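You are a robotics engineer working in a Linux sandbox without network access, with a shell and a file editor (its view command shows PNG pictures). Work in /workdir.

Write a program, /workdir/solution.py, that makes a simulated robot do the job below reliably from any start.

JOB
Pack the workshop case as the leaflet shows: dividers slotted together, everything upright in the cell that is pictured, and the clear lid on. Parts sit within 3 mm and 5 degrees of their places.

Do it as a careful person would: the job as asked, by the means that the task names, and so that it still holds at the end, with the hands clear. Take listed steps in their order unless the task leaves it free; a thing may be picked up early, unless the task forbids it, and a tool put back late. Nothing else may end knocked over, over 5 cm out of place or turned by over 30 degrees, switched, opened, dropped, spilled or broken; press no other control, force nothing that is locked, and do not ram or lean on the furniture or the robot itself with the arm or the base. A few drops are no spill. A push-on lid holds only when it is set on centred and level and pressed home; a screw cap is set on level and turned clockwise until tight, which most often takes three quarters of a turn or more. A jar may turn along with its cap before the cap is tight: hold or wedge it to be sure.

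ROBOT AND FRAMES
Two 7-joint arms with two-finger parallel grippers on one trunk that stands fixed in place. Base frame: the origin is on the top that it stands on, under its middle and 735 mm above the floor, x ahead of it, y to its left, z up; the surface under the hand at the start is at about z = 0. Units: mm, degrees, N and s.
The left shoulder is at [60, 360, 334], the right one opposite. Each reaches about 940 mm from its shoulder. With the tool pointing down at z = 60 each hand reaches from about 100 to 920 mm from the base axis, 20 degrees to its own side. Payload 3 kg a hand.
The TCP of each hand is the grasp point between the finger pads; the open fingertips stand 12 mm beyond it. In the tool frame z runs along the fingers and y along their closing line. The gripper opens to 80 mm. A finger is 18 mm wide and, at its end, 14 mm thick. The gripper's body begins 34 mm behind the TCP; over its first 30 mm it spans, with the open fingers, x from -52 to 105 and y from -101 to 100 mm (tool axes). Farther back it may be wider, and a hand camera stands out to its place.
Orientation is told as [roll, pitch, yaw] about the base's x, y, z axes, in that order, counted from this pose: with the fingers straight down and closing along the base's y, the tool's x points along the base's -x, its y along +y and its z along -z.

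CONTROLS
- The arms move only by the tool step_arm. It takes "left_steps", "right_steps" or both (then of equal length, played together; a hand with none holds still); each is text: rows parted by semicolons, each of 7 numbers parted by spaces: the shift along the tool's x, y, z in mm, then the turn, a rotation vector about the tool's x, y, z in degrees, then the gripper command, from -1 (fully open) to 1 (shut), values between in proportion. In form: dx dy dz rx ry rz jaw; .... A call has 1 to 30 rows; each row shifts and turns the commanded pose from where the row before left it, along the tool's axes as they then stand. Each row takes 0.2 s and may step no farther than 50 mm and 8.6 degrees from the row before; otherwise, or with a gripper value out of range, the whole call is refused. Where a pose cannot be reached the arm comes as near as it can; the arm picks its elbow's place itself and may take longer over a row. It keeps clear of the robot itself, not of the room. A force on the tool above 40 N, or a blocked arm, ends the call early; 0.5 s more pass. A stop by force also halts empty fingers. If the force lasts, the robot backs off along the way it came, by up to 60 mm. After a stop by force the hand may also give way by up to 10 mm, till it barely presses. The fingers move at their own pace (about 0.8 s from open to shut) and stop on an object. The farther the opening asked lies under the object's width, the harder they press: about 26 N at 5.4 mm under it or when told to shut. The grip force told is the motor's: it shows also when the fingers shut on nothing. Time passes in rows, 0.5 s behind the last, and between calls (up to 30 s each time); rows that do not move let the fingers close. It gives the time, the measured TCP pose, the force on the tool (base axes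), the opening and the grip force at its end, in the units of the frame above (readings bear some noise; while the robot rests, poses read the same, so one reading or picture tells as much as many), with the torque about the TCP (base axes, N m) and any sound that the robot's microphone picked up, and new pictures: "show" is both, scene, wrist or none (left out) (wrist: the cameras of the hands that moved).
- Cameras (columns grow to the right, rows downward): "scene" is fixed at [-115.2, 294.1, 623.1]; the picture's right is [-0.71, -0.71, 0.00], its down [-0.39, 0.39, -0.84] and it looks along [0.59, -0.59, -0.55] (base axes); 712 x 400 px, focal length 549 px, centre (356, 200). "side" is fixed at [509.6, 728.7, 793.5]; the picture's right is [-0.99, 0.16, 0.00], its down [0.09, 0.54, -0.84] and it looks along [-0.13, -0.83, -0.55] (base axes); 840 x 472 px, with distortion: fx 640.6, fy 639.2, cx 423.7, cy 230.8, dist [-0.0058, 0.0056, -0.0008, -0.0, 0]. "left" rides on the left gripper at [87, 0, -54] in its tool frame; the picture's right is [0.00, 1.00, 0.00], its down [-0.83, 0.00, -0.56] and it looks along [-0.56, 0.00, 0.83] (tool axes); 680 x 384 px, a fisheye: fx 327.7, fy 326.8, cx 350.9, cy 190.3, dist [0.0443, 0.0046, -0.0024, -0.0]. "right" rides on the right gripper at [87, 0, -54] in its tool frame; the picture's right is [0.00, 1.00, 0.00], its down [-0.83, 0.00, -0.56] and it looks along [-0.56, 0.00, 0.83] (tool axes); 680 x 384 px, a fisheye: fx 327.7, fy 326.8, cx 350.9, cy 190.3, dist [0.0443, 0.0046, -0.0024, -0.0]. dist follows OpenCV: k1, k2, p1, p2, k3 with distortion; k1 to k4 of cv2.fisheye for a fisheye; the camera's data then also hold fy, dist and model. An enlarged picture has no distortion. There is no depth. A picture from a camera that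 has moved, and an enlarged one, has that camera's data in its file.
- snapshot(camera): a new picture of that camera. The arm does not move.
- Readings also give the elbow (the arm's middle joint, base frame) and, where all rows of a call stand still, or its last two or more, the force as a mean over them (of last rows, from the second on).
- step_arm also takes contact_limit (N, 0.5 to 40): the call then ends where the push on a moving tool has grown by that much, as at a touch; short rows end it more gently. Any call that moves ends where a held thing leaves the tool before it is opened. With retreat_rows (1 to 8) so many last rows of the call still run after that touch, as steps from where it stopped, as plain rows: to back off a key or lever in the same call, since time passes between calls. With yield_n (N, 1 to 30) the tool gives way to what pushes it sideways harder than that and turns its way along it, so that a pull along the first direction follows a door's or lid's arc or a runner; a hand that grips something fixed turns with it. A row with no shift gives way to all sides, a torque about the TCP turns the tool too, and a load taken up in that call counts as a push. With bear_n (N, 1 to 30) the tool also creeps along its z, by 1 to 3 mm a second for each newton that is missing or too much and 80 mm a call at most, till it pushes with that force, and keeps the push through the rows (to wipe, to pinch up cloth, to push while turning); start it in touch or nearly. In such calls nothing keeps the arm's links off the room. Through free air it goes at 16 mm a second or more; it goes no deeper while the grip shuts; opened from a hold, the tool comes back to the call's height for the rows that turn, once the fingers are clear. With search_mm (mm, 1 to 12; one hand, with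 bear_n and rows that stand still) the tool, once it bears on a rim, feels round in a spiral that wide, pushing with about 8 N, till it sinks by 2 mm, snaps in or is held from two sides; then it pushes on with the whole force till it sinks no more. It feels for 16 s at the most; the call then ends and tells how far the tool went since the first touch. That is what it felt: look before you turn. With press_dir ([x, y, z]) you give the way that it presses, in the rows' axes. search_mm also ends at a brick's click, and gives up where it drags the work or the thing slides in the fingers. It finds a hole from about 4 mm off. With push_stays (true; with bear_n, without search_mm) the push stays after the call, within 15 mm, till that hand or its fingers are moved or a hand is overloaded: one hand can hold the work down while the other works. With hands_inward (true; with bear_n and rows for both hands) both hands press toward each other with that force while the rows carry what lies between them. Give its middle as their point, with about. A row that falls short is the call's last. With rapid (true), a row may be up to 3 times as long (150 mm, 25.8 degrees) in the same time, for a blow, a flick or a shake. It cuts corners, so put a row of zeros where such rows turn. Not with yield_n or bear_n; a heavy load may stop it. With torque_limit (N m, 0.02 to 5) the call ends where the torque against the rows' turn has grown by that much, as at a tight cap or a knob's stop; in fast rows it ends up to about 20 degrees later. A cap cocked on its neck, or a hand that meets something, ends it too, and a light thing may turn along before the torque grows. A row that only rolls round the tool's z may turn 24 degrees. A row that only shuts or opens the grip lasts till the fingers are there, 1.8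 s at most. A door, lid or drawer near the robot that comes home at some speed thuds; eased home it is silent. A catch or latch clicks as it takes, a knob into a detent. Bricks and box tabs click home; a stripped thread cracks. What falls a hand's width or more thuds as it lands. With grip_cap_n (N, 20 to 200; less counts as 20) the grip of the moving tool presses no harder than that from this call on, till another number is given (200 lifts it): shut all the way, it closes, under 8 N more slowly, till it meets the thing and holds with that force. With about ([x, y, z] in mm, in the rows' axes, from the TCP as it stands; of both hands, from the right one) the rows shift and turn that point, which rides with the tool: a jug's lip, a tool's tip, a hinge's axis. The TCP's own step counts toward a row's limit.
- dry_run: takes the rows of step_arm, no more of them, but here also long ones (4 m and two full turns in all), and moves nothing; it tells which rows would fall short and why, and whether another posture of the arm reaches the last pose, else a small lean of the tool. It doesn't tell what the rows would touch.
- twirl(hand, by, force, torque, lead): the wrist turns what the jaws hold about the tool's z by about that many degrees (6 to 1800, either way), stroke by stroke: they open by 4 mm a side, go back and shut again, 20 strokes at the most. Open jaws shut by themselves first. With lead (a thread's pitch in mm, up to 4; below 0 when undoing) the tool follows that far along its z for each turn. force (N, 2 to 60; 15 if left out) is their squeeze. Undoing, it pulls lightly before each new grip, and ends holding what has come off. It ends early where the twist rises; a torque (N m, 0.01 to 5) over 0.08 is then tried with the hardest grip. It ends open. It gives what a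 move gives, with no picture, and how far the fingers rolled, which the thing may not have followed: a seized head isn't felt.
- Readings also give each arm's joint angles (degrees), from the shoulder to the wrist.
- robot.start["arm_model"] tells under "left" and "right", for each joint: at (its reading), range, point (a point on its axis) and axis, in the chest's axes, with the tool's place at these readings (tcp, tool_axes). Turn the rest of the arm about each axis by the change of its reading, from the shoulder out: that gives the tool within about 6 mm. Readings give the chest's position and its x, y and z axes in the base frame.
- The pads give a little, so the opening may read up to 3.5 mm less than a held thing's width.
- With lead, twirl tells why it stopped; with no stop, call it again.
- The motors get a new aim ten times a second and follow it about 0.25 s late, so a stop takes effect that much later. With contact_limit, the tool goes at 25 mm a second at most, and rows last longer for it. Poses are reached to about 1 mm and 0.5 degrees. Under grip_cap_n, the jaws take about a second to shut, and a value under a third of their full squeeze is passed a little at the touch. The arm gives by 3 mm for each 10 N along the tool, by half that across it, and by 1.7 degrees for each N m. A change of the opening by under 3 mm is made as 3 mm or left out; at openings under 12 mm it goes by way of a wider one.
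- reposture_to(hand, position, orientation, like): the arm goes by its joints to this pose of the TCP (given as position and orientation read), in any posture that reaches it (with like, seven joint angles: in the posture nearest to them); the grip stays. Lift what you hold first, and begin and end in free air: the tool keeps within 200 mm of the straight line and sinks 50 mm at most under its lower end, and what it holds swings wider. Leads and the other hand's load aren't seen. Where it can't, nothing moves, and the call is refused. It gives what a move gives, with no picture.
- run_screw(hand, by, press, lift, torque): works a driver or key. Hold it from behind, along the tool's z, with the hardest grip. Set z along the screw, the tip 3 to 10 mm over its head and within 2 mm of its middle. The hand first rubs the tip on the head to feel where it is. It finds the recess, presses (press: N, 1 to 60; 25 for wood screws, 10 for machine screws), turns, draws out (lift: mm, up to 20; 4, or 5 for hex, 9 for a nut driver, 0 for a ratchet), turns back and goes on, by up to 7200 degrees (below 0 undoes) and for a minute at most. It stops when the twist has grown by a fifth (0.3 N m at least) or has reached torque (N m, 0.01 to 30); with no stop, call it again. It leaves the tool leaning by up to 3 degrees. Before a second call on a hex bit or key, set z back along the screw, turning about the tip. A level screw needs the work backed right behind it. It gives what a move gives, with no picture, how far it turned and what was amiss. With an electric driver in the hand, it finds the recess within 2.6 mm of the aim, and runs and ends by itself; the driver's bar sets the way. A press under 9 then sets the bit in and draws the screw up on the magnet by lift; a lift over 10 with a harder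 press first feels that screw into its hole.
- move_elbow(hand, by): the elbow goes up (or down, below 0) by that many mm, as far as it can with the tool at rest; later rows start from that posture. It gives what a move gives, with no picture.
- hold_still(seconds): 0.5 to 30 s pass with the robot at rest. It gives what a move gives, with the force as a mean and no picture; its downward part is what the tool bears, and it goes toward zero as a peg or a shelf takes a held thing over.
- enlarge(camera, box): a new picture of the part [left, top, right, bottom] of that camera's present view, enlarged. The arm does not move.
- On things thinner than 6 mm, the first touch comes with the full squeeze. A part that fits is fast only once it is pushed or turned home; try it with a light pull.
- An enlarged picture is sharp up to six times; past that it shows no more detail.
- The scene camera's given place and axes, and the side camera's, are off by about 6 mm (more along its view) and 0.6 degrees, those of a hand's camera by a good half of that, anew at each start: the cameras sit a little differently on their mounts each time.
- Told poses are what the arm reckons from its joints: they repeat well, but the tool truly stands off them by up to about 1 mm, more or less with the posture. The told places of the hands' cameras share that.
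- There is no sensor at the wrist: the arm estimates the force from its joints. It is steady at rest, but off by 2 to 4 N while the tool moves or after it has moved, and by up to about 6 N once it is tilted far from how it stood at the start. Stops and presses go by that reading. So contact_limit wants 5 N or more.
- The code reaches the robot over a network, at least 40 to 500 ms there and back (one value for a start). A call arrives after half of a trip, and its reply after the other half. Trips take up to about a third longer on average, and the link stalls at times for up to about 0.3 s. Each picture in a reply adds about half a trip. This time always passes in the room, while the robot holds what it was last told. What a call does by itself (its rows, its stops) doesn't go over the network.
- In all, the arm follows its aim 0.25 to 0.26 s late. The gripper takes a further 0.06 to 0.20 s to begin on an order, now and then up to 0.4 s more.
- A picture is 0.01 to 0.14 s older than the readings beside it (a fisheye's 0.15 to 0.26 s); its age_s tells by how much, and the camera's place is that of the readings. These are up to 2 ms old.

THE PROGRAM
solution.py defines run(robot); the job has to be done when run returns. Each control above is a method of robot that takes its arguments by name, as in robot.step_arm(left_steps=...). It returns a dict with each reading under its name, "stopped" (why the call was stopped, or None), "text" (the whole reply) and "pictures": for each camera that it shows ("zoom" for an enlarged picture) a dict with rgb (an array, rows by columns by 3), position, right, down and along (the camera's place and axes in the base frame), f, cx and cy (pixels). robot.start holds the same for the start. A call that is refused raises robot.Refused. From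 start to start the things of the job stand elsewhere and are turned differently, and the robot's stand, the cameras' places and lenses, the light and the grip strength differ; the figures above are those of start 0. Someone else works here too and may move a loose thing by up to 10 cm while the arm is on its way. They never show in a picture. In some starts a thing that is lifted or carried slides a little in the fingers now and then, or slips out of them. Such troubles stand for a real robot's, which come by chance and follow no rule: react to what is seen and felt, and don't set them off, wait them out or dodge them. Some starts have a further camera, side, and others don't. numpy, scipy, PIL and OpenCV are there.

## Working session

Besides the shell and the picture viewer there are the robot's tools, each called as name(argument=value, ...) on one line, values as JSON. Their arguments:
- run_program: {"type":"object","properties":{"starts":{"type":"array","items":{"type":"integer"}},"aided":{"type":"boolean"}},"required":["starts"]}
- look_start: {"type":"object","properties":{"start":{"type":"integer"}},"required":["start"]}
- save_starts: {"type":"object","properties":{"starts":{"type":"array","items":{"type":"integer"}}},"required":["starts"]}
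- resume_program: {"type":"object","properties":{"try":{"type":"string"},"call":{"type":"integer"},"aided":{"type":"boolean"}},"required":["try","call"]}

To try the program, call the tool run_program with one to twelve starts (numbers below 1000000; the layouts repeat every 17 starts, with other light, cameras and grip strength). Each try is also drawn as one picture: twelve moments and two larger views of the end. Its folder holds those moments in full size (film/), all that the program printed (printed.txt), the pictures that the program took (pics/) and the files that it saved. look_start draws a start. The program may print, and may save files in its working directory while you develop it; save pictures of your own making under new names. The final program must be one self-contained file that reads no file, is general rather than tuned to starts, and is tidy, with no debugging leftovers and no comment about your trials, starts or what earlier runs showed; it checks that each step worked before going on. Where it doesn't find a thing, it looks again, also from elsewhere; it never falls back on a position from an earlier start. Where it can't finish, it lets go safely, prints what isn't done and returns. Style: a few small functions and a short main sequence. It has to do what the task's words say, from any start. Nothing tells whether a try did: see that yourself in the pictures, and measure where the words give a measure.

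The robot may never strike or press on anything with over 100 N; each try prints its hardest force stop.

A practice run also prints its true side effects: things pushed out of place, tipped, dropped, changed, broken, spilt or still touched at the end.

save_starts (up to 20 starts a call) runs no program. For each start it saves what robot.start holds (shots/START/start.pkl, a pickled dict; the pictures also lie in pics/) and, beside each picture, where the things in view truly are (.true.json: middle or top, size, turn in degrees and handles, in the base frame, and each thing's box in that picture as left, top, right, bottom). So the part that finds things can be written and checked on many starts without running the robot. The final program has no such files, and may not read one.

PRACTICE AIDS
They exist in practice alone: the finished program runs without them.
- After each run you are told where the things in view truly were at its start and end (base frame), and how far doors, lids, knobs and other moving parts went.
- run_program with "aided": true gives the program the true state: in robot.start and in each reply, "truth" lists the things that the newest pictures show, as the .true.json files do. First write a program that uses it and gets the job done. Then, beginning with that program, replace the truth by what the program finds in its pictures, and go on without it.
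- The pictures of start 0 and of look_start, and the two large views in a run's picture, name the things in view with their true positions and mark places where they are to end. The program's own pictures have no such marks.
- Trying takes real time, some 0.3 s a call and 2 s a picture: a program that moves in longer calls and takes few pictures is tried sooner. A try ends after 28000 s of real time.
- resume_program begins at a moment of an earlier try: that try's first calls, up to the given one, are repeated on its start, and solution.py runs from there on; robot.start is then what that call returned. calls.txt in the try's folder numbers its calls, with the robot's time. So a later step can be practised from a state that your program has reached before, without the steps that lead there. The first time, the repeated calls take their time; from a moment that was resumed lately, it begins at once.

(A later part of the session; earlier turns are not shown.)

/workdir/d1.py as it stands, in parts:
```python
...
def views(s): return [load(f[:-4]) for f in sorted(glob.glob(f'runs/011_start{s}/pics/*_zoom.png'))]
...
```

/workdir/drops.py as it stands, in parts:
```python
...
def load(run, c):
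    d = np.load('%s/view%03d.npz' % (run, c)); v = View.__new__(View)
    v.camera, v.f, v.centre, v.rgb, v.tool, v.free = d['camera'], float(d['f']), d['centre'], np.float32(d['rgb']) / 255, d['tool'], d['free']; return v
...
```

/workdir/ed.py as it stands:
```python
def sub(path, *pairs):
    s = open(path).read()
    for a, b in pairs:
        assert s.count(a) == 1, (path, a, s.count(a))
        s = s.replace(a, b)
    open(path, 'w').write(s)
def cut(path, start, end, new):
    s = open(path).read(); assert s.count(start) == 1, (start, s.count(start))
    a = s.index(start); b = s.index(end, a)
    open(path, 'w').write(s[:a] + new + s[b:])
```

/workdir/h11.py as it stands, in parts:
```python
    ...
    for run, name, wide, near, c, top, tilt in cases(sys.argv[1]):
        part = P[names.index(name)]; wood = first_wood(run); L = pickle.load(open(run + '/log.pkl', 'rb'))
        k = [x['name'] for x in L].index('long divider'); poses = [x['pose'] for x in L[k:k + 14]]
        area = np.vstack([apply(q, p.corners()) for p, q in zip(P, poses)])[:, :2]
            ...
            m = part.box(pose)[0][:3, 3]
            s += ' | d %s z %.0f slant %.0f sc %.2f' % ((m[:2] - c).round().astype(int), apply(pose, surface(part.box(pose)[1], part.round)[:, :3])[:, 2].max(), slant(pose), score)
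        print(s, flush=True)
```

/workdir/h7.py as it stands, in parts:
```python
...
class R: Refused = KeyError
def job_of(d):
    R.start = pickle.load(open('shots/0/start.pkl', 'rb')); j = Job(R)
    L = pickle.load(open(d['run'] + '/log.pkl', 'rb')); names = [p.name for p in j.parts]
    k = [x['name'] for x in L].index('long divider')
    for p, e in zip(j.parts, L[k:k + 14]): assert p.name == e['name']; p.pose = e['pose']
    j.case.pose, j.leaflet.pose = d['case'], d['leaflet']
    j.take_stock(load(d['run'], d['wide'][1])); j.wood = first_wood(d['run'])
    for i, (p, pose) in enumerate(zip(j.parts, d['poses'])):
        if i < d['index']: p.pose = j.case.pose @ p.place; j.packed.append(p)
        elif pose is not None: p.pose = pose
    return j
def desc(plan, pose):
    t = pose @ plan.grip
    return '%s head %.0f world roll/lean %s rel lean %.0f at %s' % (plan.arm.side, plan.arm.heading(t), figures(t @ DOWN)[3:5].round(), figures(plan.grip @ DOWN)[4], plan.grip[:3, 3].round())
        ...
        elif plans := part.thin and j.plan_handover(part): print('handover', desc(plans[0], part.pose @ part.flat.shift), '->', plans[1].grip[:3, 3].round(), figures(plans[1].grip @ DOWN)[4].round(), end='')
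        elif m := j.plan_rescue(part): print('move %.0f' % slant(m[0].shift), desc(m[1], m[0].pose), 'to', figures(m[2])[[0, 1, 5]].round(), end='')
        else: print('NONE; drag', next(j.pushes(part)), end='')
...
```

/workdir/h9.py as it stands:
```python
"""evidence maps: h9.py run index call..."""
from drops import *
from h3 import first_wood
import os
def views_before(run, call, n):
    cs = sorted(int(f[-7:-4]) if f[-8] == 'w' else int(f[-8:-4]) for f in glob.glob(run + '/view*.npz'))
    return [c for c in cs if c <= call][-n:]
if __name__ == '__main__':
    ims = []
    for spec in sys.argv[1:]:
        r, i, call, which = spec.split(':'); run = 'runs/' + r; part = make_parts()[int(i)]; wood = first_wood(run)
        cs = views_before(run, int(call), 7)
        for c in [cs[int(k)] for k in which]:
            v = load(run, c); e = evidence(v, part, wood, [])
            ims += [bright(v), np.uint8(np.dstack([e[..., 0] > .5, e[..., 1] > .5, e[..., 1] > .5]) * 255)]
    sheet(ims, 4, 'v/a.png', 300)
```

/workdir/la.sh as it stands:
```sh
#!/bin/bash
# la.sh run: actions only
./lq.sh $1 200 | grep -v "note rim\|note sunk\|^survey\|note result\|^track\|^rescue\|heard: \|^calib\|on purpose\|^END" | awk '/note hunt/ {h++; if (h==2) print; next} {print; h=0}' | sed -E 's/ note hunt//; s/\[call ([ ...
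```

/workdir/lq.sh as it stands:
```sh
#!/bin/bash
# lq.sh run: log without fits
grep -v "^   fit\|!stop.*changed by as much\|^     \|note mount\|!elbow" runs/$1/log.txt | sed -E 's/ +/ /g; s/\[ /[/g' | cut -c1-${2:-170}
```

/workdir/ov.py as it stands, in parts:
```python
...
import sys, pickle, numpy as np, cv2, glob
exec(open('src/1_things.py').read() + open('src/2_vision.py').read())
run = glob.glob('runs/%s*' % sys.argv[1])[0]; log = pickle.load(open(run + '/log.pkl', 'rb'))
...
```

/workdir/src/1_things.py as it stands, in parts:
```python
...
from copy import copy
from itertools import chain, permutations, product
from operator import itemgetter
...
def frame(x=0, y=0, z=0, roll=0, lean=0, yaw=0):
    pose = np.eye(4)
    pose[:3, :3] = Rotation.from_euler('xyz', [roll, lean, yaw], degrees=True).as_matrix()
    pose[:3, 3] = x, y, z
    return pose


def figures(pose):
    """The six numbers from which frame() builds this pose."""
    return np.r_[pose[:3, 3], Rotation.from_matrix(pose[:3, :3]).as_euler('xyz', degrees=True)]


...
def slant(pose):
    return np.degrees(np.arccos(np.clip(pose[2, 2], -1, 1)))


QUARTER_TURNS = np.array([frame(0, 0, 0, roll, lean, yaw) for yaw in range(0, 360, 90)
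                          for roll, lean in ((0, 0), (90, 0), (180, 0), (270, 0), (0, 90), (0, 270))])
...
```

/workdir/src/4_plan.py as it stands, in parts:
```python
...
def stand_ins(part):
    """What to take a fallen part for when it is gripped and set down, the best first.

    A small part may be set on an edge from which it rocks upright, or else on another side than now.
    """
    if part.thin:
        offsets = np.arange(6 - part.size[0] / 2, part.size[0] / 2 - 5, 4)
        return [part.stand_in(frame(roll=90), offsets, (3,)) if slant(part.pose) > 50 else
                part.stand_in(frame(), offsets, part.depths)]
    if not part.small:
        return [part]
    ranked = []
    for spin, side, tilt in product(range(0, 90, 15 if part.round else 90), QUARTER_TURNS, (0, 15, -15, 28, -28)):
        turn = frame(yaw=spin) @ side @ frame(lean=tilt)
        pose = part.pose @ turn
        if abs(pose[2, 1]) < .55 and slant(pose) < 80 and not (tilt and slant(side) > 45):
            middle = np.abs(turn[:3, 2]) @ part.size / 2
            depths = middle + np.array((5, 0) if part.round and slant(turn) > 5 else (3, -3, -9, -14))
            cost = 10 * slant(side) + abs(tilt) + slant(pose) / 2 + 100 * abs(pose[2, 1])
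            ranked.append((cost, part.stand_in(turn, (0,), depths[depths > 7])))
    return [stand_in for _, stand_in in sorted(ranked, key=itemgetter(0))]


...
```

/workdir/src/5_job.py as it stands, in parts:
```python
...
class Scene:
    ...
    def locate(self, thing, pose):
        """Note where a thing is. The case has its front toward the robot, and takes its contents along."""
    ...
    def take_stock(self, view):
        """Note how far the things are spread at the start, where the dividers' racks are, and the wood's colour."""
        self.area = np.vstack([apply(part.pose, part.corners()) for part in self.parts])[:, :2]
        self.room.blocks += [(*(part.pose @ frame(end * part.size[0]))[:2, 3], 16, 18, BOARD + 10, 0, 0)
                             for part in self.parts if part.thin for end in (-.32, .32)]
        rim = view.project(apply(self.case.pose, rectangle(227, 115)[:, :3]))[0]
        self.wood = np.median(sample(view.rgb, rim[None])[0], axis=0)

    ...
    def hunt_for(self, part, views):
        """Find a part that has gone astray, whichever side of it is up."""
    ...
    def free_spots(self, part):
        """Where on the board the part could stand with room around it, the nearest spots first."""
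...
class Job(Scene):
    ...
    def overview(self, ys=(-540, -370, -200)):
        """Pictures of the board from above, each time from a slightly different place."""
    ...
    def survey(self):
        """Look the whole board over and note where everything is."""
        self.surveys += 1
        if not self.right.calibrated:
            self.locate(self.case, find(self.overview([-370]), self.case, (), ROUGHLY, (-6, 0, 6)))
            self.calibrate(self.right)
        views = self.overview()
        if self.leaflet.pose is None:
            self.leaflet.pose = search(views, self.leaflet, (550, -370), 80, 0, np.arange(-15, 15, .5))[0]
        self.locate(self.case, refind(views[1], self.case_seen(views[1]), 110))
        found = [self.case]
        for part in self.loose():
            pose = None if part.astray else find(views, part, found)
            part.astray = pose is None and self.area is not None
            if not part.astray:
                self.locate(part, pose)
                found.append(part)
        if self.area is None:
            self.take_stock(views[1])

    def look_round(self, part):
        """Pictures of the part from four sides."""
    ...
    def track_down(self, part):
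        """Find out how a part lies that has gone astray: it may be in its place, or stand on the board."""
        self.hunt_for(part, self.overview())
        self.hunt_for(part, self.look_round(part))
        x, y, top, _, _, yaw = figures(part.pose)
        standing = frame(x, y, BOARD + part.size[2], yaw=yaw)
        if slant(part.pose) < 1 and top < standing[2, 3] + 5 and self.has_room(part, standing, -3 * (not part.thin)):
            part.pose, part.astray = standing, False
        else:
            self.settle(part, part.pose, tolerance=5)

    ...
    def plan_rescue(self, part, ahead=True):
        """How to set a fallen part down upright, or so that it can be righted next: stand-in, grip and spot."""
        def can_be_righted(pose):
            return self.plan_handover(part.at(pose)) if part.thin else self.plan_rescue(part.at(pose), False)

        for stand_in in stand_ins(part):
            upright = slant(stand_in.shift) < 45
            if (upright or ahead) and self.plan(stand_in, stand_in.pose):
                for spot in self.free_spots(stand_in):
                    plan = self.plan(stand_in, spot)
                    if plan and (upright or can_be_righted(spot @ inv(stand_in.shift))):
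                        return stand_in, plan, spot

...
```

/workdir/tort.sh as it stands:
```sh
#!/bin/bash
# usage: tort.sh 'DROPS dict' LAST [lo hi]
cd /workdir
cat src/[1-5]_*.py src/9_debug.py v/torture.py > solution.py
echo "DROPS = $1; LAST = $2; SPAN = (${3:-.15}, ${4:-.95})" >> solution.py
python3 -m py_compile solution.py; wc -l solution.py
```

```bash
cd /workdir && cat drops.py h3.py | head -60; for r in 035_start10 035_start5 035_start2; do echo == $r; ./la.sh $r | grep -n -A12 "DROP timer\|DROP red" | head -40; done
```

```text
"""drop dataset helpers"""
import sys, pickle, glob, time
exec(''.join(open(f'src/{n}.py').read() for n in ('1_things', '2_vision', '3_arm', '4_plan', '5_job')))
note = lambda *a: None
tr = lambda *a: ""
np.set_printoptions(precision=1, suppress=True, linewidth=200)
def load(run, c):
    d = np.load('%s/view%03d.npz' % (run, c)); v = View.__new__(View)
    v.camera, v.f, v.centre, v.rgb, v.tool, v.free = d['camera'], float(d['f']), d['centre'], np.float32(d['rgb']) / 255, d['tool'], d['free']; return v
def samples(pat):
    for run in sorted(glob.glob('runs/' + pat)):
        try: D = pickle.load(open(run + '/drops.pkl', 'rb'))
        except Exception: continue
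        for d in D: d['run'] = run; yield d
def bright(v): return np.uint8((v.rgb / max(v.rgb.mean() * 2.2, .3)).clip(0, 1) ** .8 * 255).copy()
def sheet(ims, n, out, size=260):
    ims = [cv2.resize(i, (size, size), interpolation=cv2.INTER_AREA) for i in ims]
    while len(ims) % n: ims.append(ims[0] * 0)
    cv2.imwrite(out, np.vstack([np.hstack(ims[i:i + n]) for i in range(0, len(ims), n)])[..., ::-1])
if __name__ == '__main__':
    ims = []
    for k, d in enumerate(samples(sys.argv[1])):
        t = d['truth']; print(k, d['run'][5:], d['name'], t['centre'], t['yaw'], t['tilt'], t['foot_top_z'], 'lost', d['lost'][:3, 3])
        im = bright(load(d['run'], d['near'][int(sys.argv[2])])); cv2.putText(im, str(k), (5, 50), 0, 2, (255, 255, 0), 4); ims.append(im)
    sheet(ims, 6, 'v/a.png')
from drops import *
def skin(size, drum=False):
    """Points all over a box or drum whose top is at the origin, each with its outward direction times its area."""
    faces = []
    for axis, side in product(range(3), (-1, 1)):
        counts = np.clip(np.array(size) // 5, 1, 16)
        ticks = [(np.arange(n) + .5) / n - .5 for n in counts]
        ticks[axis] = side / 2
        spots = np.stack(np.meshgrid(*ticks), -1).reshape(-1, 3)
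        normals = np.tile(np.eye(3)[axis] * side * np.prod(size) / size[axis] / len(spots), (len(spots), 1))
        if drum and axis < 2:
            angle = np.pi / 2 * (axis + (1 - side) + spots[:, 1 - axis])
            spots[:, :2] = np.c_[np.cos(angle), np.sin(angle)] / 2
            normals[:, :2] = spots[:, :2] * norm(normals[0]) * np.pi / 2
        faces.append(np.c_[(spots - (0, 0, .5)) * size, normals][norm(spots[:, :2], axis=1) < (.51 if drum else 1)])
    return np.vstack(faces)
def skin_of(part):
    n = part.name
    if 'cube' in n: s = skin(part.size); return np.c_[s, np.ones(len(s))]
    if 'tub' in n: s = skin((50, 50, 9), True); s = s[s[:, 5] >= 0]; return np.c_[s, np.ones(len(s))]
    if 'roll' in n: s = skin(part.size, True); s = s[s[:, 5] != 0]; s = s[norm(s[:, :2], axis=1) > 14]; return np.c_[s, np.ones(len(s))]
    if n == 'timer': s = skin(part.size); return np.c_[s, np.where((s[:, 5] > 0) & (norm(s[:, :2], axis=1) < 20), -2, 1)]
    if n == 'lid': s = skin((80, 14, 24)); s = s[s[:, 5] >= 0]; return np.c_[s, np.ones(len(s))]
    L = part.size[0]; long = L > 200; out = []
    face = rectangle(L, 28, spacing=L / 24)
    face = np.vstack([face[np.abs(face[:, 3]) < .5]] + [line((e * L / 2, -13, 0), (e * L / 2, 13, 0), (e, 0, 0), 8) for e in (-1, 1)]
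                     + [line((x + e * 1.7, 2 * (1 if long else -1), 0), (x + e * 1.7, 13 * (1 if long else -1), 0), (-e, 0, 0), 3) for x in ((-56, 0, 56) if long else (0,)) for e in (-1, 1)])
    for edges, pose in ((rectangle(L, 3, spacing=L / 24), frame()), (face, frame(0, 1.5, -14, roll=-90) @ frame(yaw=180)), (face, frame(0, -1.5, -14, roll=90))):
        for sign in (1, -1):
            p = apply(pose, edges[:, :3] - sign * 1.3 * edges[:, 3:])
            out.append(np.c_[p, np.tile(pose[:3, 2] * 10, (len(p), 1)), np.full(len(p), sign)])
    return np.vstack(out)
def wood_of(view, case):
    rim = rectangle(227, 115)[:, :3]
    return np.median(sample(view.rgb, view.project(apply(case, rim))[0][None])[0], 0)
== 035_start10
78:DROP timer 7 9 10
79- timer [278.9 -353.6 61.8 0.5 41.9 -92.5] 1.2 True TRUE [279.0, -341.0] top 78.0 yaw -92.0 tilt 42
80-nudge @812 timer
81- timer [280.3 -353.9 61.1 1.8 -42.4 85.7] 1.2 True TRUE [281.0, -341.0] top 78.0 yaw -92.0 tilt 42
82-nudge @838 timer
83- timer [281.5 -346. 60.3 45.1 0.7 -4.6] 1.1 True TRUE [282.0, -333.0] top 79.0 yaw -93.0 tilt 45
84-nudge @864 timer
85- timer [262.3 -332.8 60.9 44.3 0.1 -4.7] 1.2 True TRUE [263.0, -320.0] top 78.0 yaw -93.0 tilt 43
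86-pick @890 timer left yaw -275 lean 52 off [0. 0. -8.3] gap 62.0
87- TROUBLE call 895 something is in the way of the timer
88- timer [262.5 -332.8 61.3 2.2 43.9 -91.6] 1.1 True TRUE [263.0, -320.0] top 78.0 yaw -93.0 tilt 43
89-nudge @928 timer
90- timer [281.1 -338.9 60.8 -43.0 -0.6 174.5] 1.2 True TRUE [282.0, -326.0] top 78.0 yaw -95.0 tilt 42
== 035_start5
72:DROP timer 3 6 10
73- timer [309.6 -562.1 9.1 -179.7 -0.1 -80.9] 1.2 True TRUE [310.0, -564.0] top 48.0 yaw 100.0 tilt 180
74-nudge @730 timer
75- timer [295.0 -583.2 8.0 -179.9 -0.0 8.2] 1.2 True TRUE [296.0, -584.0] top 48.0 yaw 98.0 tilt 180
76-nudge @756 timer
77- timer [238.1 -410.7 43.6 89.9 -50.7 -89.7] 0.6 True TRUE [276.0, -593.0] top 48.0 yaw 107.0 tilt 180
78-nudge @782 timer
79- timer [273.0 -592.9 9.2 -179.1 2.7 -162.1] 1.2 True TRUE [276.0, -593.0] top 48.0 yaw 107.0 tilt 180
80-nudge @808 timer
81- timer [248.5 -598.3 8.1 179.9 -0.0 -161.0] 1.2 True TRUE [249.0, -599.0] top 48.0 yaw 108.0 tilt 180
82-nudge @836 timer
83- timer [238. -410.2 43.0 -89.8 -39.2 90. ] 0.6 True TRUE [253.0, -618.0] top 48.0 yaw 106.0 tilt 180
84-nudge @862 timer
== 035_start2
72:DROP timer 1 4 10
73- timer [303.1 -460.2 53.6 3.9 -42.9 -173.6 ] 0.7 True TRUE [310.0, -548.0] top 48.0 yaw -89.0 tilt 0
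74-nudge @774 timer
75- timer [297.4 -447.9 52.6 42.2 0.0 83.3] 0.6 True TRUE [310.0, -548.0] top 48.0 yaw -89.0 tilt 0
76-nudge @800 timer
77- timer [294.3 -432.3 55.1 -6.9 39.4 4.9] 0.6 True TRUE [310.0, -548.0] top 48.0 yaw -89.0 tilt 0
78-nudge @826 timer
79- timer [293.8 -432.3 55.3 40.9 5.9 98.5] 0.6 True TRUE [310.0, -548.0] top 48.0 yaw -89.0 tilt 0
80-nudge @852 timer
81- timer [293.4 -435.2 54.5 4.5 -41.2 -177.5] 0.6 True TRUE [310.0, -548.0] top 48.0 yaw -89.0 tilt 0
82-nudge @878 timer
83- timer [293.6 -434.2 53.5 1.9 -40.8 -173.0] 0.6 True TRUE [310.0, -548.0] top 48.0 yaw -89.0 tilt 0
84-nudge @905 timer
--
96:DROP red roll 6 9 11
97- red roll [242.6 -415.6 43.8 -20.9 6.5 -63.1] 0.4 True TRUE [240.0, -416.0] top 74.0 yaw -54.0 tilt 129
98-nudge @1041 red roll
99- TROUBLE call 1041 the red roll lies where the hands do not get at it
100- red roll [242.8 -416.3 43.5 8.0 -20.3 145.3] 0.4 True TRUE [240.0, -416.0] top 74.0 yaw -54.0 tilt 129
101-nudge @1073 red roll
102- TROUBLE call 1073 the red roll lies where the hands do not get at it
103- red roll [242.6 -415.8 44.2 -22.3 8.4 -63. ] 0.4 True TRUE [240.0, -416.0] top 74.0 yaw -54.0 tilt 129
104-nudge @1105 red roll
105- red roll [240.6 -417.2 43.1 -4.2 -20.4 -156.5] 0.4 True TRUE [239.0, -418.0] top 74.0 yaw -56.0 tilt 128
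106-nudge @1131 red roll
107- TROUBLE call 1131 the red roll lies where the hands do not get at it
108- red roll [241.7 -417.2 43.9 -9.6 -24.2 -150.1] 0.4 True TRUE [239.0, -418.0] top 74.0 yaw -56.0 tilt 128
```

```bash
cd /workdir && cat > h12.py <<'EOF'
"""rescue plans for given states"""
from drops import *
from h3 import first_wood
from h7 import desc, R
import h7
def job_at(run, index, call):
    R.start = pickle.load(open('shots/0/start.pkl', 'rb')); j = Job(R)
    L = pickle.load(open(run + '/log.pkl', 'rb'))
    k = [x['name'] for x in L].index('long divider')
    for p, e in zip(j.parts, L[k:k + 14]): p.pose = e['pose']
    j.locate(j.case, L[k - 1]['pose']); j.leaflet.pose = frame(545, -370)
    j.take_stock(load(run, L[k - 1]['call']))
    for e in L:
        if e['call'] < call and e['name'] == 'case' and e['support'] > .5: case = e['pose']
    j.locate(j.case, case)
    for i, p in enumerate(j.parts):
        if i < index: p.pose = j.case.pose @ p.place; j.packed.append(p)
    return j
def show(j, part):
    t0 = time.time(); print(part.name, figures(part.pose), 'slant %.0f' % slant(part.pose), end=': ')
    if m := j.plan_rescue(part): print('move %.0f' % slant(m[0].shift), desc(m[1], m[0].pose), 'to', figures(m[2])[[0, 1, 5]].round(), end='')
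    else: print('NONE', end='')
    print(' %.1fs' % (time.time() - t0), flush=True); return m
if __name__ == '__main__':
    for run, index, call, fig in (('035_start10', 9, 812, [278.9, -353.6, 61.8, 0.5, 41.9, -92.5]), ('035_start10', 9, 864, [262.3, -332.8, 60.9, 44.3, 0.1, -4.7]),
                                  ('035_start5', 9, 730, [309.6, -562.1, 8.1, -180, 0, -80.9])):
        j = job_at('runs/' + run, index, call); part = j.parts[index]; part.pose = frame(*fig); part.astray = True
        print('case', figures(j.case.pose)); m = show(j, part)
        while m and slant(m[0].shift) > 45:
            part.pose = m[2] @ inv(m[0].shift); part.pose = min((part.pose @ q for q in [np.eye(4)]), key=slant); m = show(j, part)
EOF
python3 h12.py; python3 h11.py roll
```

```text
case [ 306.  -371.8   41.6   -0.1   -0.   -92.4]
timer [ 278.9 -353.6   61.8    0.5   41.9  -92.5] slant 42: NONE 1.1s
case [ 306.  -371.8   41.6   -0.1   -0.   -92.4]
timer [ 262.3 -332.8   60.9   44.3    0.1   -4.7] slant 44: move 15 left head -275 world roll/lean [ 0. 23.] rel lean 52 at [ 0.  0. -8.] to [ 257. -211.   -2.] 0.9s
case [ 290.2 -374.    42.5   -0.1   -0.1  -89.2]
timer [ 309.6 -562.1    8.1  180.     0.   -80.9] slant 180: NONE 156.9s
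030_start10 red roll true [314.0, -442.0] top 82.0 tilt 0 | d [-2  1] z 84 slant 6 sc 0.77 | d [0 1] z 82 slant 1 sc 0.87
030_start10 green roll true [263.0, -573.0] top 30.0 tilt 180 | d [ 68 176] z 72 slant 30 sc 0.58 | d [0 1] z 31 slant 1 sc 0.90
030_start3 green roll true [291.0, -567.0] top 30.0 tilt 180 | d [ 37 166] z 67 slant 9 sc 0.62 | d [0 0] z 31 slant 1 sc 0.91
035_start2 red roll true [395.0, -538.0] top 30.0 tilt 0.0 | d [0 0] z 30 slant 0 sc 0.89 | d [0 0] z 31 slant 1 sc 0.92
035_start2 red roll true [240.0, -416.0] top 74.0 tilt 129.0 | d [1 0] z 64 slant 44 sc 0.85 | d [0 0] z 65 slant 48 sc 0.67
```

```bash
cd /workdir && python3 - <<'EOF'
from ed import *
sub('src/4_plan.py',
("""    ranked = []
    for spin, side, tilt in product(range(0, 90, 15 if part.round else 90), QUARTER_TURNS, (0, 15, -15, 28, -28)):
""", """    ranked, spins = [], range(0, 90, 15 if part.round else 90)
    for spin, side, tilt in product(spins, QUARTER_TURNS, (0, 15, -15, 28, -28, 40, -40)):
"""),
("""slant(pose) < 80 and not (tilt and slant(side) > 45):""", """slant(pose) < 80 and slant(side) < 135:"""),
("""            depths = middle + np.array((5, 0) if part.round and slant(turn) > 5 else (3, -3, -9, -14))
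""", """            depths = middle + np.array((5, 0) if part.round and slant(turn) > 5 else (3, -3, -9, -14, -19))
"""),
("""depths[depths > 7])))""", """depths[depths > 7 + abs(tilt) / 10])))"""))
sub('src/5_job.py',
("""                for spot in self.free_spots(stand_in):
                    plan = self.plan(stand_in, spot)
""", """                for spot in islice(self.free_spots(stand_in), 0, None, 1 if upright or part.thin else 5):
                    plan = self.plan(stand_in, spot)
"""),
("""        if self.area is None:
            self.take_stock(views[1])
""", """        if self.area is None:
            self.take_stock(views[1])
        return views
"""),
("""        self.hunt_for(part, self.overview())
""", """        self.hunt_for(part, self.survey())
"""),
('''"""Look the whole board over and note where everything is."""''', '''"""Look the whole board over and note where everything is. Returns the views."""'''))
sub('src/1_things.py', ("from itertools import chain, permutations, product", "from itertools import chain, islice, permutations, product"))
EOF
timeout 550 python3 h12.py
```

```text
case [ 306.  -371.8   41.6   -0.1   -0.   -92.4]
timer [ 278.9 -353.6   61.8    0.5   41.9  -92.5] slant 42: move 28 left head -273 world roll/lean [-0. 10.] rel lean 24 at [0. 0. 4.] to [ 269. -211.   -2.] 1.3s
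case [ 306.  -371.8   41.6   -0.1   -0.   -92.4]
timer [ 262.3 -332.8   60.9   44.3    0.1   -4.7] slant 44: move 15 left head -275 world roll/lean [ 0. 23.] rel lean 52 at [ 0.  0. -8.] to [ 257. -211.   -2.] 0.9s
case [ 290.2 -374.    42.5   -0.1   -0.1  -89.2]
timer [ 309.6 -562.1    8.1  180.     0.   -80.9] slant 180: move 118 right head 99 world roll/lean [ -0. -14.] rel lean 48 at [  0.   0. -14.] to [ 379. -204.    1.] 15.9s
timer [ 361.1 -204.    30.1 -180.   -62.  -179.2] slant 118: move 40 left head 1 world roll/lean [  0. -26.] rel lean 52 at [ 0.  0. -3.] to [ 367. -204.    1.] 0.3s
```

```bash
cd /workdir && ./tort.sh '{0:1,1:1,2:1,3:1}' 4
```

```text
1491 solution.py
```

run_program(starts=[5,11,13,15], aided=true)

```text
start 5: the program ran to its end; ended at 662 s after 327 calls; force stops 0; side effects: case cross2 is still touched; picture: runs/036_start5/film.png
truly, at the start (base frame, mm): workshop case middle [290.0, -375.0, 25.0], turned -89.0 degrees; long divider middle [382.0, -208.0, 22.0], turned 1.0 degrees; short divider middle [436.0, -157.0, 22.0], turned 1.0 degrees; short divider middle [435.0, -107.0, 22.0], turned 1.0 degrees; short divider middle [301.0, -159.0, 22.0], turned 1.0 degrees; pink note cube middle [478.0, -551.0, 31.0], turned -89.0 degrees; yellow note cube middle [314.0, -636.0, 31.0], turned -89.0 degrees; green note cube middle [228.0, -556.0, 31.0], turned -89.0 degrees; blue note cube middle [479.0, -633.0, 31.0], turned -89.0 degrees; pin tub middle [396.0, -635.0, 31.0], turned -89.0 degrees; timer middle [313.0, -554.0, 28.0], turned -89.0 degrees; magnet tub middle [210.0, -108.0, 31.0], turned -89.0 degrees; red sticker roll middle [395.0, -553.0, 19.0], turned -89.0 degrees; green sticker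 roll middle [229.0, -638.0, 19.0], turned -89.0 degrees; clear lid middle [450.0, -372.0, 37.0], turned -89.0 degrees; blue ink cartridge middle [487.0, 15.0, 60.0], turned -90.0 degrees
truly, at the end (base frame, mm): workshop case middle [290.0, -374.0, 25.0], turned -89.0 degrees; long divider middle [290.0, -374.0, 28.0], turned -89.0 degrees; short divider middle [289.0, -319.0, 28.0], turned 1.0 degrees; short divider middle [435.0, -107.0, 22.0], turned 1.0 degrees; short divider middle [401.0, -235.0, 301.0], turned 0.0 degrees; pink note cube middle [478.0, -551.0, 31.0], turned -89.0 degrees; yellow note cube middle [314.0, -636.0, 31.0], turned -89.0 degrees; green note cube middle [228.0, -556.0, 31.0], turned -89.0 degrees; blue note cube middle [479.0, -633.0, 31.0], turned -89.0 degrees; pin tub middle [396.0, -635.0, 31.0], turned -89.0 degrees; timer middle [313.0, -554.0, 28.0], turned -89.0 degrees; magnet tub middle [210.0, -108.0, 31.0], turned -89.0 degrees; red sticker roll middle [395.0, -553.0, 19.0], turned -89.0 degrees; green sticker roll middle [229.0, -638.0, 19.0], turned -89.0 degrees; clear lid middle [450.0, -372.0, 37.0], turned -89.0 degrees; red barrel middle [487.0, 265.0, 55.0], turned -90.0 degrees
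dropped on purpose
dropped on purpose
dropped on purpose
there is no room to set the short divider down
there is no room to set the short divider down
there is no room to set the short divider down
there is no room to set the short divider down
there is no room to set the short divider down
there is no room to set the short divider down
there is no room to set the short divider down
Not packed: short divider, short divider, pink cube, yellow cube, green cube, blue cube, pin tub, timer, red roll, magnet tub, green roll, lid

start 11: the program ran to its end; ended at 1082 s after 534 calls; force stops 0; side effects: none; picture: runs/036_start11/film.png
truly, at the start (base frame, mm): workshop case middle [307.0, -370.0, 25.0], turned -90.0 degrees; long divider middle [402.0, -205.0, 22.0], turned 0.0 degrees; short divider middle [457.0, -155.0, 22.0], turned 0.0 degrees; short divider middle [457.0, -105.0, 22.0], turned 0.0 degrees; short divider middle [322.0, -155.0, 22.0], turned 0.0 degrees; pink note cube middle [492.0, -550.0, 31.0], turned -90.0 degrees; yellow note cube middle [327.0, -632.0, 31.0], turned -90.0 degrees; green note cube middle [242.0, -550.0, 31.0], turned -90.0 degrees; blue note cube middle [492.0, -632.0, 31.0], turned -90.0 degrees; pin tub middle [409.0, -632.0, 31.0], turned -90.0 degrees; timer middle [327.0, -550.0, 28.0], turned -90.0 degrees; magnet tub middle [232.0, -102.0, 31.0], turned -90.0 degrees; red sticker roll middle [409.0, -550.0, 19.0], turned -90.0 degrees; green sticker roll middle [242.0, -632.0, 19.0], turned -90.0 degrees; clear lid middle [467.0, -370.0, 37.0], turned -90.0 degrees; blue ink cartridge middle [487.0, 15.0, 60.0], turned -90.0 degrees
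truly, at the end (base frame, mm): workshop case middle [318.0, -370.0, 25.0], turned -91.0 degrees; long divider middle [318.0, -371.0, 28.0], turned 88.0 degrees; short divider middle [457.0, -155.0, 22.0], turned 0.0 degrees; short divider middle [457.0, -105.0, 22.0], turned 0.0 degrees; short divider middle [278.0, -227.0, 10.0], turned -4.0 degrees; pink note cube middle [492.0, -550.0, 31.0], turned -90.0 degrees; yellow note cube middle [327.0, -632.0, 31.0], turned -90.0 degrees; green note cube middle [242.0, -550.0, 31.0], turned -90.0 degrees; blue note cube middle [492.0, -632.0, 31.0], turned -90.0 degrees; pin tub middle [409.0, -632.0, 31.0], turned -90.0 degrees; timer middle [327.0, -550.0, 28.0], turned -90.0 degrees; magnet tub middle [232.0, -102.0, 31.0], turned -90.0 degrees; red sticker roll middle [409.0, -550.0, 19.0], turned -90.0 degrees; green sticker roll middle [242.0, -632.0, 19.0], turned -90.0 degrees; clear lid middle [466.0, -370.0, 37.0], turned -90.0 degrees; red barrel middle [487.0, 265.0, 55.0], turned -90.0 degrees
dropped on purpose
dropped on purpose
the short divider does not go in
the short divider does not go in
the short divider does not go in
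the short divider does not go in
Not packed: short divider, short divider, short divider, pink cube, yellow cube, green cube, blue cube, pin tub, timer, red roll, magnet tub, green roll, lid

start 13: the program ran to its end; ended at 602 s after 286 calls; force stops 1, the hardest at 48 N; side effects: none; picture: runs/036_start13/film.png
truly, at the start (base frame, mm): workshop case middle [307.0, -370.0, 25.0], turned -90.0 degrees; long divider middle [402.0, -205.0, 22.0], turned 0.0 degrees; short divider middle [457.0, -155.0, 22.0], turned 0.0 degrees; short divider middle [457.0, -105.0, 22.0], turned 0.0 degrees; short divider middle [322.0, -155.0, 22.0], turned 0.0 degrees; pink note cube middle [492.0, -550.0, 31.0], turned -90.0 degrees; yellow note cube middle [327.0, -632.0, 31.0], turned -90.0 degrees; green note cube middle [242.0, -550.0, 31.0], turned -90.0 degrees; blue note cube middle [492.0, -632.0, 31.0], turned -90.0 degrees; pin tub middle [409.0, -632.0, 31.0], turned -90.0 degrees; timer middle [327.0, -550.0, 28.0], turned -90.0 degrees; magnet tub middle [232.0, -102.0, 31.0], turned -90.0 degrees; red sticker roll middle [409.0, -550.0, 19.0], turned -90.0 degrees; green sticker roll middle [242.0, -632.0, 19.0], turned -90.0 degrees; clear lid middle [467.0, -370.0, 37.0], turned -90.0 degrees; blue ink cartridge middle [487.0, 15.0, 60.0], turned -90.0 degrees
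truly, at the end (base frame, mm): workshop case middle [307.0, -370.0, 25.0], turned -90.0 degrees; long divider middle [423.0, -200.0, 14.0], turned 16.0 degrees; short divider middle [457.0, -155.0, 22.0], turned 0.0 degrees; short divider middle [457.0, -105.0, 22.0], turned 0.0 degrees; short divider middle [322.0, -155.0, 22.0], turned 0.0 degrees; pink note cube middle [492.0, -550.0, 31.0], turned -90.0 degrees; yellow note cube middle [327.0, -632.0, 31.0], turned -90.0 degrees; green note cube middle [242.0, -550.0, 31.0], turned -90.0 degrees; blue note cube middle [492.0, -632.0, 31.0], turned -90.0 degrees; pin tub middle [409.0, -632.0, 31.0], turned -90.0 degrees; timer middle [327.0, -550.0, 28.0], turned -90.0 degrees; magnet tub middle [232.0, -102.0, 31.0], turned -90.0 degrees; red sticker roll middle [409.0, -550.0, 19.0], turned -90.0 degrees; green sticker roll middle [242.0, -632.0, 19.0], turned -90.0 degrees; clear lid middle [467.0, -370.0, 37.0], turned -90.0 degrees; red barrel middle [487.0, 265.0, 55.0], turned -90.0 degrees
dropped on purpose
the long divider has left the hand
the long divider lies where the hands do not get at it
the long divider lies where the hands do not get at it
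the long divider lies where the hands do not get at it
Not packed: long divider, short divider, short divider, short divider, pink cube, yellow cube, green cube, blue cube, pin tub, timer, red roll, magnet tub, green roll, lid

start 15: the program ran to its end; ended at 667 s after 282 calls; force stops 0; side effects: case cross2 is still touched; picture: runs/036_start15/film.png
truly, at the start (base frame, mm): workshop case middle [307.0, -370.0, 25.0], turned -90.0 degrees; long divider middle [402.0, -205.0, 22.0], turned 0.0 degrees; short divider middle [457.0, -155.0, 22.0], turned 0.0 degrees; short divider middle [457.0, -105.0, 22.0], turned 0.0 degrees; short divider middle [322.0, -155.0, 22.0], turned 0.0 degrees; pink note cube middle [492.0, -550.0, 31.0], turned -90.0 degrees; yellow note cube middle [327.0, -632.0, 31.0], turned -90.0 degrees; green note cube middle [242.0, -550.0, 31.0], turned -90.0 degrees; blue note cube middle [492.0, -632.0, 31.0], turned -90.0 degrees; pin tub middle [409.0, -632.0, 31.0], turned -90.0 degrees; timer middle [327.0, -550.0, 28.0], turned -90.0 degrees; magnet tub middle [232.0, -102.0, 31.0], turned -90.0 degrees; red sticker roll middle [409.0, -550.0, 19.0], turned -90.0 degrees; green sticker roll middle [242.0, -632.0, 19.0], turned -90.0 degrees; clear lid middle [467.0, -370.0, 37.0], turned -90.0 degrees; blue ink cartridge middle [487.0, 15.0, 60.0], turned -90.0 degrees
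truly, at the end (base frame, mm): workshop case middle [308.0, -371.0, 25.0], turned -90.0 degrees; long divider middle [307.0, -370.0, 28.0], turned -90.0 degrees; short divider middle [308.0, -314.0, 28.0], turned 0.0 degrees; short divider middle [457.0, -105.0, 22.0], turned 0.0 degrees; short divider middle [415.0, -235.0, 299.0], turned 0.0 degrees; pink note cube middle [492.0, -550.0, 31.0], turned -90.0 degrees; yellow note cube middle [327.0, -632.0, 31.0], turned -90.0 degrees; green note cube middle [242.0, -550.0, 31.0], turned -90.0 degrees; blue note cube middle [492.0, -632.0, 31.0], turned -90.0 degrees; pin tub middle [409.0, -632.0, 31.0], turned -90.0 degrees; timer middle [327.0, -550.0, 28.0], turned -90.0 degrees; magnet tub middle [232.0, -102.0, 31.0], turned -90.0 degrees; red sticker roll middle [409.0, -550.0, 19.0], turned -90.0 degrees; green sticker roll middle [242.0, -632.0, 19.0], turned -90.0 degrees; clear lid middle [467.0, -370.0, 37.0], turned -90.0 degrees; red barrel middle [487.0, 265.0, 55.0], turned -90.0 degrees
dropped on purpose
dropped on purpose
dropped on purpose
there is no room to set the short divider down
there is no room to set the short divider down
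there is no room to set the short divider down
there is no room to set the short divider down
there is no room to set the short divider down
there is no room to set the short divider down
there is no room to set the short divider down
Not packed: short divider, short divider, pink cube, yellow cube, green cube, blue cube, pin tub, timer, red roll, magnet tub, green roll, lid
```

```bash
cd /workdir && for r in 036_start5 036_start15; do echo == $r; ./la.sh $r 170 | tail -22; done
```

```text
== 036_start5
 short divider [409.4 -196.3 16.0 -0.8 4.8 -177.0] 0.9 False TRUE [410.0, -197.0] top 21.0 yaw 3.0 tilt 90
hand_over @175 short divider
pick @175 short divider left yaw -177 lean 12 off [35. 0. 10.6] gap 40.0
put_in @193 right short divider gap 2.5 yaw 1 drop 0.0
PACKED short divider
pick @222 short divider right yaw 1 lean 28 off [24. 0. -1.1] gap 15
put_in @231 right short divider gap 2.5 yaw 1 drop 0.0
DROP short divider 7 9 10
 short divider [314.1 -400.0 45.0 0. 0. -170.5 ] 0.7 False TRUE [314.0, -401.0] top 45.0 yaw 9.0 tilt 90
pick @270 short divider right yaw 10 lean 16 off [-1. 0. 11.0] gap 40.0
set_down @277 right short divider gap 27.2
 TROUBLE call 277 there is no room to set the short divider down
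set_down @288 right short divider gap 27.2
 TROUBLE call 288 there is no room to set the short divider down
set_down @299 right short divider gap 27.2
 TROUBLE call 299 there is no room to set the short divider down
set_down @310 right short divider gap 27.2
 TROUBLE call 310 there is no room to set the short divider down
GAVE UP short divider
set_down @323 right short divider gap 27.2
set_down @325 right short divider gap 27.2
set_down @327 right short divider gap 27.2
== 036_start15
pick @129 short divider right yaw -0 lean 24 off [-28. 0. -1.3] gap 15
put_in @138 right short divider gap 2.3 yaw -0 drop 0.0
DROP short divider 7 9 10
 short divider [311.3 -313.2 41.0 0. 0. 179.7] 0.7 True TRUE [308.0, -314.0] top 42.0 yaw 0.0 tilt 0
PACKED short divider
pick @177 short divider right yaw -0 lean 28 off [24. 0. -1.1] gap 15
put_in @186 right short divider gap 2.7 yaw -0 drop 0.0
DROP short divider 5 8 10
 short divider [300.5 -308.1 45.0 0. 0. 175.4] 0.5 False TRUE [301.0, -309.0] top 45.0 yaw -5.0 tilt 90
pick @225 short divider right yaw -5 lean 20 off [11. -0. 11.3] gap 40.0
set_down @232 right short divider gap 27.0
 TROUBLE call 232 there is no room to set the short divider down
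set_down @243 right short divider gap 27.0
 TROUBLE call 243 there is no room to set the short divider down
set_down @254 right short divider gap 27.0
 TROUBLE call 254 there is no room to set the short divider down
set_down @265 right short divider gap 27.0
 TROUBLE call 265 there is no room to set the short divider down
GAVE UP short divider
set_down @278 right short divider gap 27.0
set_down @280 right short divider gap 27.0
set_down @282 right short divider gap 27.0
```

```bash
cd /workdir && for r in 036_start11 036_start13; do echo == $r; ./lq.sh $r 170 | grep -v "^survey\|^rescue\|^track" | head -60; done
```

```text
== 036_start11
calibrate [call 6 t 10] right None gap 80.0
pick [call 26 t 53] long divider left yaw -180 lean 16 off [-28. 0. -1.98] twist 0 gap 15
calibrate [call 27 t 72] left None gap 80.0
put_in [call 45 t 107] left long divider gap 2.5 yaw -270 drop 0.0
DROP long divider 10 13 17
 TROUBLE call 50 dropped on purpose
 note hunt long divider [357.03 -317.29 44.72 0. 0. -62.49] 0.7 False TRUE [357.0, -317.0] top 45.0 yaw -62.0 tilt 90
 note hunt long divider [357.62 -317.52 44.74 0. 0. -62.61] 0.7 False TRUE [357.0, -317.0] top 45.0 yaw -62.0 tilt 90
 note result [-59.1 62.93 27.46 3.75]
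hand_over [call 85 t 197] long divider
pick [call 85 t 197] long divider left yaw -63 lean 0 off [31. 0. 9.] twist 0 gap 40.0
put_in [call 103 t 247] right long divider gap 3.0 yaw -90 drop 0.0
 note rim [-0.18 -2.88 26.98 0.06 -0.12 0.02]
 note sunk 28.0
 note result [-0.64 -0.35 0.02 0.98]
PACKED long divider
pick [call 130 t 301] short divider right yaw -0 lean 28 off [24. 0. -1.18] twist 0 gap 15
put_in [call 139 t 318] right short divider gap 2.5 yaw -0 drop 0.0
DROP short divider 4 7 9
 !text call 140 heard: thud
 TROUBLE call 144 dropped on purpose
 note hunt short divider [318.55 -232.15 11. 0. 0. -177.07] 0.5 False TRUE [318.0, -232.0] top 11.0 yaw 3.0 tilt 90
 note hunt short divider [318.92 -232.29 11. 0. 0. -177.79] 0.7 False TRUE [318.0, -232.0] top 11.0 yaw 3.0 tilt 90
 note result [8.45 68.28 2.21 34.55]
nudge [call 178 t 399] short divider
 note hunt short divider [288.25 -232.57 11. 0. 0. -178.52] 0.5 False TRUE [288.0, -233.0] top 11.0 yaw 2.0 tilt 90
 note hunt short divider [288.39 -232.48 11. 0. 0. -178.51] 0.6 False TRUE [288.0, -233.0] top 11.0 yaw 2.0 tilt 90
 note result [-22.26 68.04 1.47 34.62]
nudge [call 204 t 469] short divider
 note hunt short divider [274.81 -232.79 11. 0. 0. -178.63] 0.7 False TRUE [275.0, -233.0] top 11.0 yaw 2.0 tilt 90
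 note hunt short divider [275.22 -232.97 11. 0. 0. -178.83] 0.7 False TRUE [275.0, -233.0] top 11.0 yaw 2.0 tilt 90
 note result [-35.63 67.39 1.2 34.55]
hand_over [call 230 t 537] short divider
pick [call 230 t 537] short divider left yaw -179 lean 0 off [43. 0. 9.] twist 0 gap 40.0
put_in [call 248 t 582] right short divider gap 2.5 yaw -0 drop 0.0
 note rim [-0.04 -2.17 28.76 -0.01 -0.19 0.18]
 note sunk 19.9
 note sunk 20.6
 TROUBLE call 307 the short divider does not go in
put_in [call 318 t 697] right short divider gap 2.5 yaw 1 drop 0.0
 TROUBLE call 370 the short divider does not go in
put_in [call 381 t 789] right short divider gap 2.5 yaw -0 drop 0.0
 note rim [0.18 -2.21 27.58 -0.39 -0.09 -0.17]
 note sunk 19.2
 note sunk 19.8
 note rim [-0.33 -2.87 28.09 -0.39 -0.22 -0.06]
 note sunk 16.5
 note sunk 21.2
 TROUBLE call 445 the short divider does not go in
put_in [call 456 t 936] right short divider gap 2.5 yaw -1 drop 0.0
 note rim [0.19 -2.45 28.81 0.27 -0.11 -0.26]
 note sunk 10.7
 note sunk 21.4
 TROUBLE call 514 the short divider does not go in
GAVE UP short divider
set_down [call 527 t 1066] right short divider gap 2.5
END t 1081.7 calls 534 real 1468
== 036_start13
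calibrate [call 6 t 9] right None gap 80.0
pick [call 24 t 42] long divider left yaw -180 lean 16 off [-28. 0. -1.98] twist 0 gap 15
calibrate [call 25 t 60] left None gap 80.0
put_in [call 43 t 90] left long divider gap 2.5 yaw -270 drop 0.0
DROP long divider 3 6 18
 TROUBLE call 48 dropped on purpose
 note hunt long divider [395.54 -228.58 11. 0. 0. 178.94] 0.7 False TRUE [396.0, -229.0] top 11.0 yaw -1.0 tilt 90
 note hunt long divider [395.5 -228.52 11. 0. 0. 179.03] 0.7 False TRUE [396.0, -229.0] top 11.0 yaw -1.0 tilt 90
 note result [-127.21 87.86 89.24 33.23]
nudge [call 83 t 163] long divider
 !stop call 87 stopped in row 3 (right hand): the force on the tool passed its limit at 48 N (the readings are from after the stop); the commanded pose is now the measure
 note hunt long divider [395.67 -228.43 11. 0. 0. 179.05] 0.8 False TRUE [396.0, -229.0] top 11.0 yaw -1.0 tilt 90
 note hunt long divider [395.65 -228.42 11. 0. 0. 179.19] 0.8 False TRUE [396.0, -229.0] top 11.0 yaw -1.0 tilt 90
 note result [-127.21 88.2 89.4 33.63]
nudge [call 111 t 228] long divider
 note hunt long divider [395.41 -226.92 11. 0. 0. 179.68] 0.6 False TRUE [395.0, -227.0] top 11.0 yaw 0.0 tilt 90
 note hunt long divider [395.13 -226.58 11. 0. 0. 179.8 ] 0.7 False TRUE [395.0, -227.0] top 11.0 yaw 0.0 tilt 90
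 note result [-129.28 87.47 -89.98 33.25]
nudge [call 137 t 287] long divider
 note hunt long divider [420.58 -226.8 11. 0. 0. 179.71] 0.6 False TRUE [421.0, -227.0] top 11.0 yaw 0.0 tilt 90
 note hunt long divider [420.95 -226.45 11. 0. 0. 179.85] 0.7 False TRUE [421.0, -227.0] top 11.0 yaw 0.0 tilt 90
 note result [-129.39 113.6 -89.95 33.45]
hand_over [call 163 t 349] long divider
pick [call 163 t 349] long divider left yaw -180 lean 4 off [35. 0. 9.6] twist 0 gap 40.0
 !stop call 171 stopped in row 3 (left hand): the held thing left the tool; the commanded pose is now the measured one
 TROUBLE call 171 the long divider has left the hand
 note hunt long divider [422.85 -199.87 14.67 19.19 -0.67 -163.81] 0.4 False TRUE [423.0, -200.0] top 21.0 yaw 16.0 tilt 67
 note hunt long divider [422.97 -199.92 15.86 21.02 -0.11 -163.9 ] 0.6 False TRUE [423.0, -200.0] top 21.0 yaw 16.0 tilt 67
 note result [-157.15 118.99 -73.65 24.18]
nudge [call 206 t 442] long divider
 TROUBLE call 206 the long divider lies where the hands do not get at it
 note hunt long divider [422.63 -199.79 15.45 19.96 -0.16 -163.9 ] 0.5 False TRUE [423.0, -200.0] top 21.0 yaw 16.0 tilt 67
 note hunt long divider [422.69 -199.6 15.5 21.18 -0.43 -163.64] 0.6 False TRUE [423.0, -200.0] top 21.0 yaw 16.0 tilt 67
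 note result [-157.15 119.19 -73.45 24.72]
nudge [call 238 t 506] long divider
 TROUBLE call 238 the long divider lies where the hands do not get at it
 note hunt long divider [422.93 -199.87 15.3 20.27 0.04 -163.97] 0.4 False TRUE [423.0, -200.0] top 21.0 yaw 16.0 tilt 67
 note hunt long divider [422.76 -199.93 15.56 21.19 -0.34 -163.76] 0.6 False TRUE [423.0, -200.0] top 21.0 yaw 16.0 tilt 67
 note result [-156.84 118.97 -73.57 24.72]
nudge [call 270 t 567] long divider
 TROUBLE call 270 the long divider lies where the hands do not get at it
GAVE UP long divider
END t 602.1 calls 286 real 654
```

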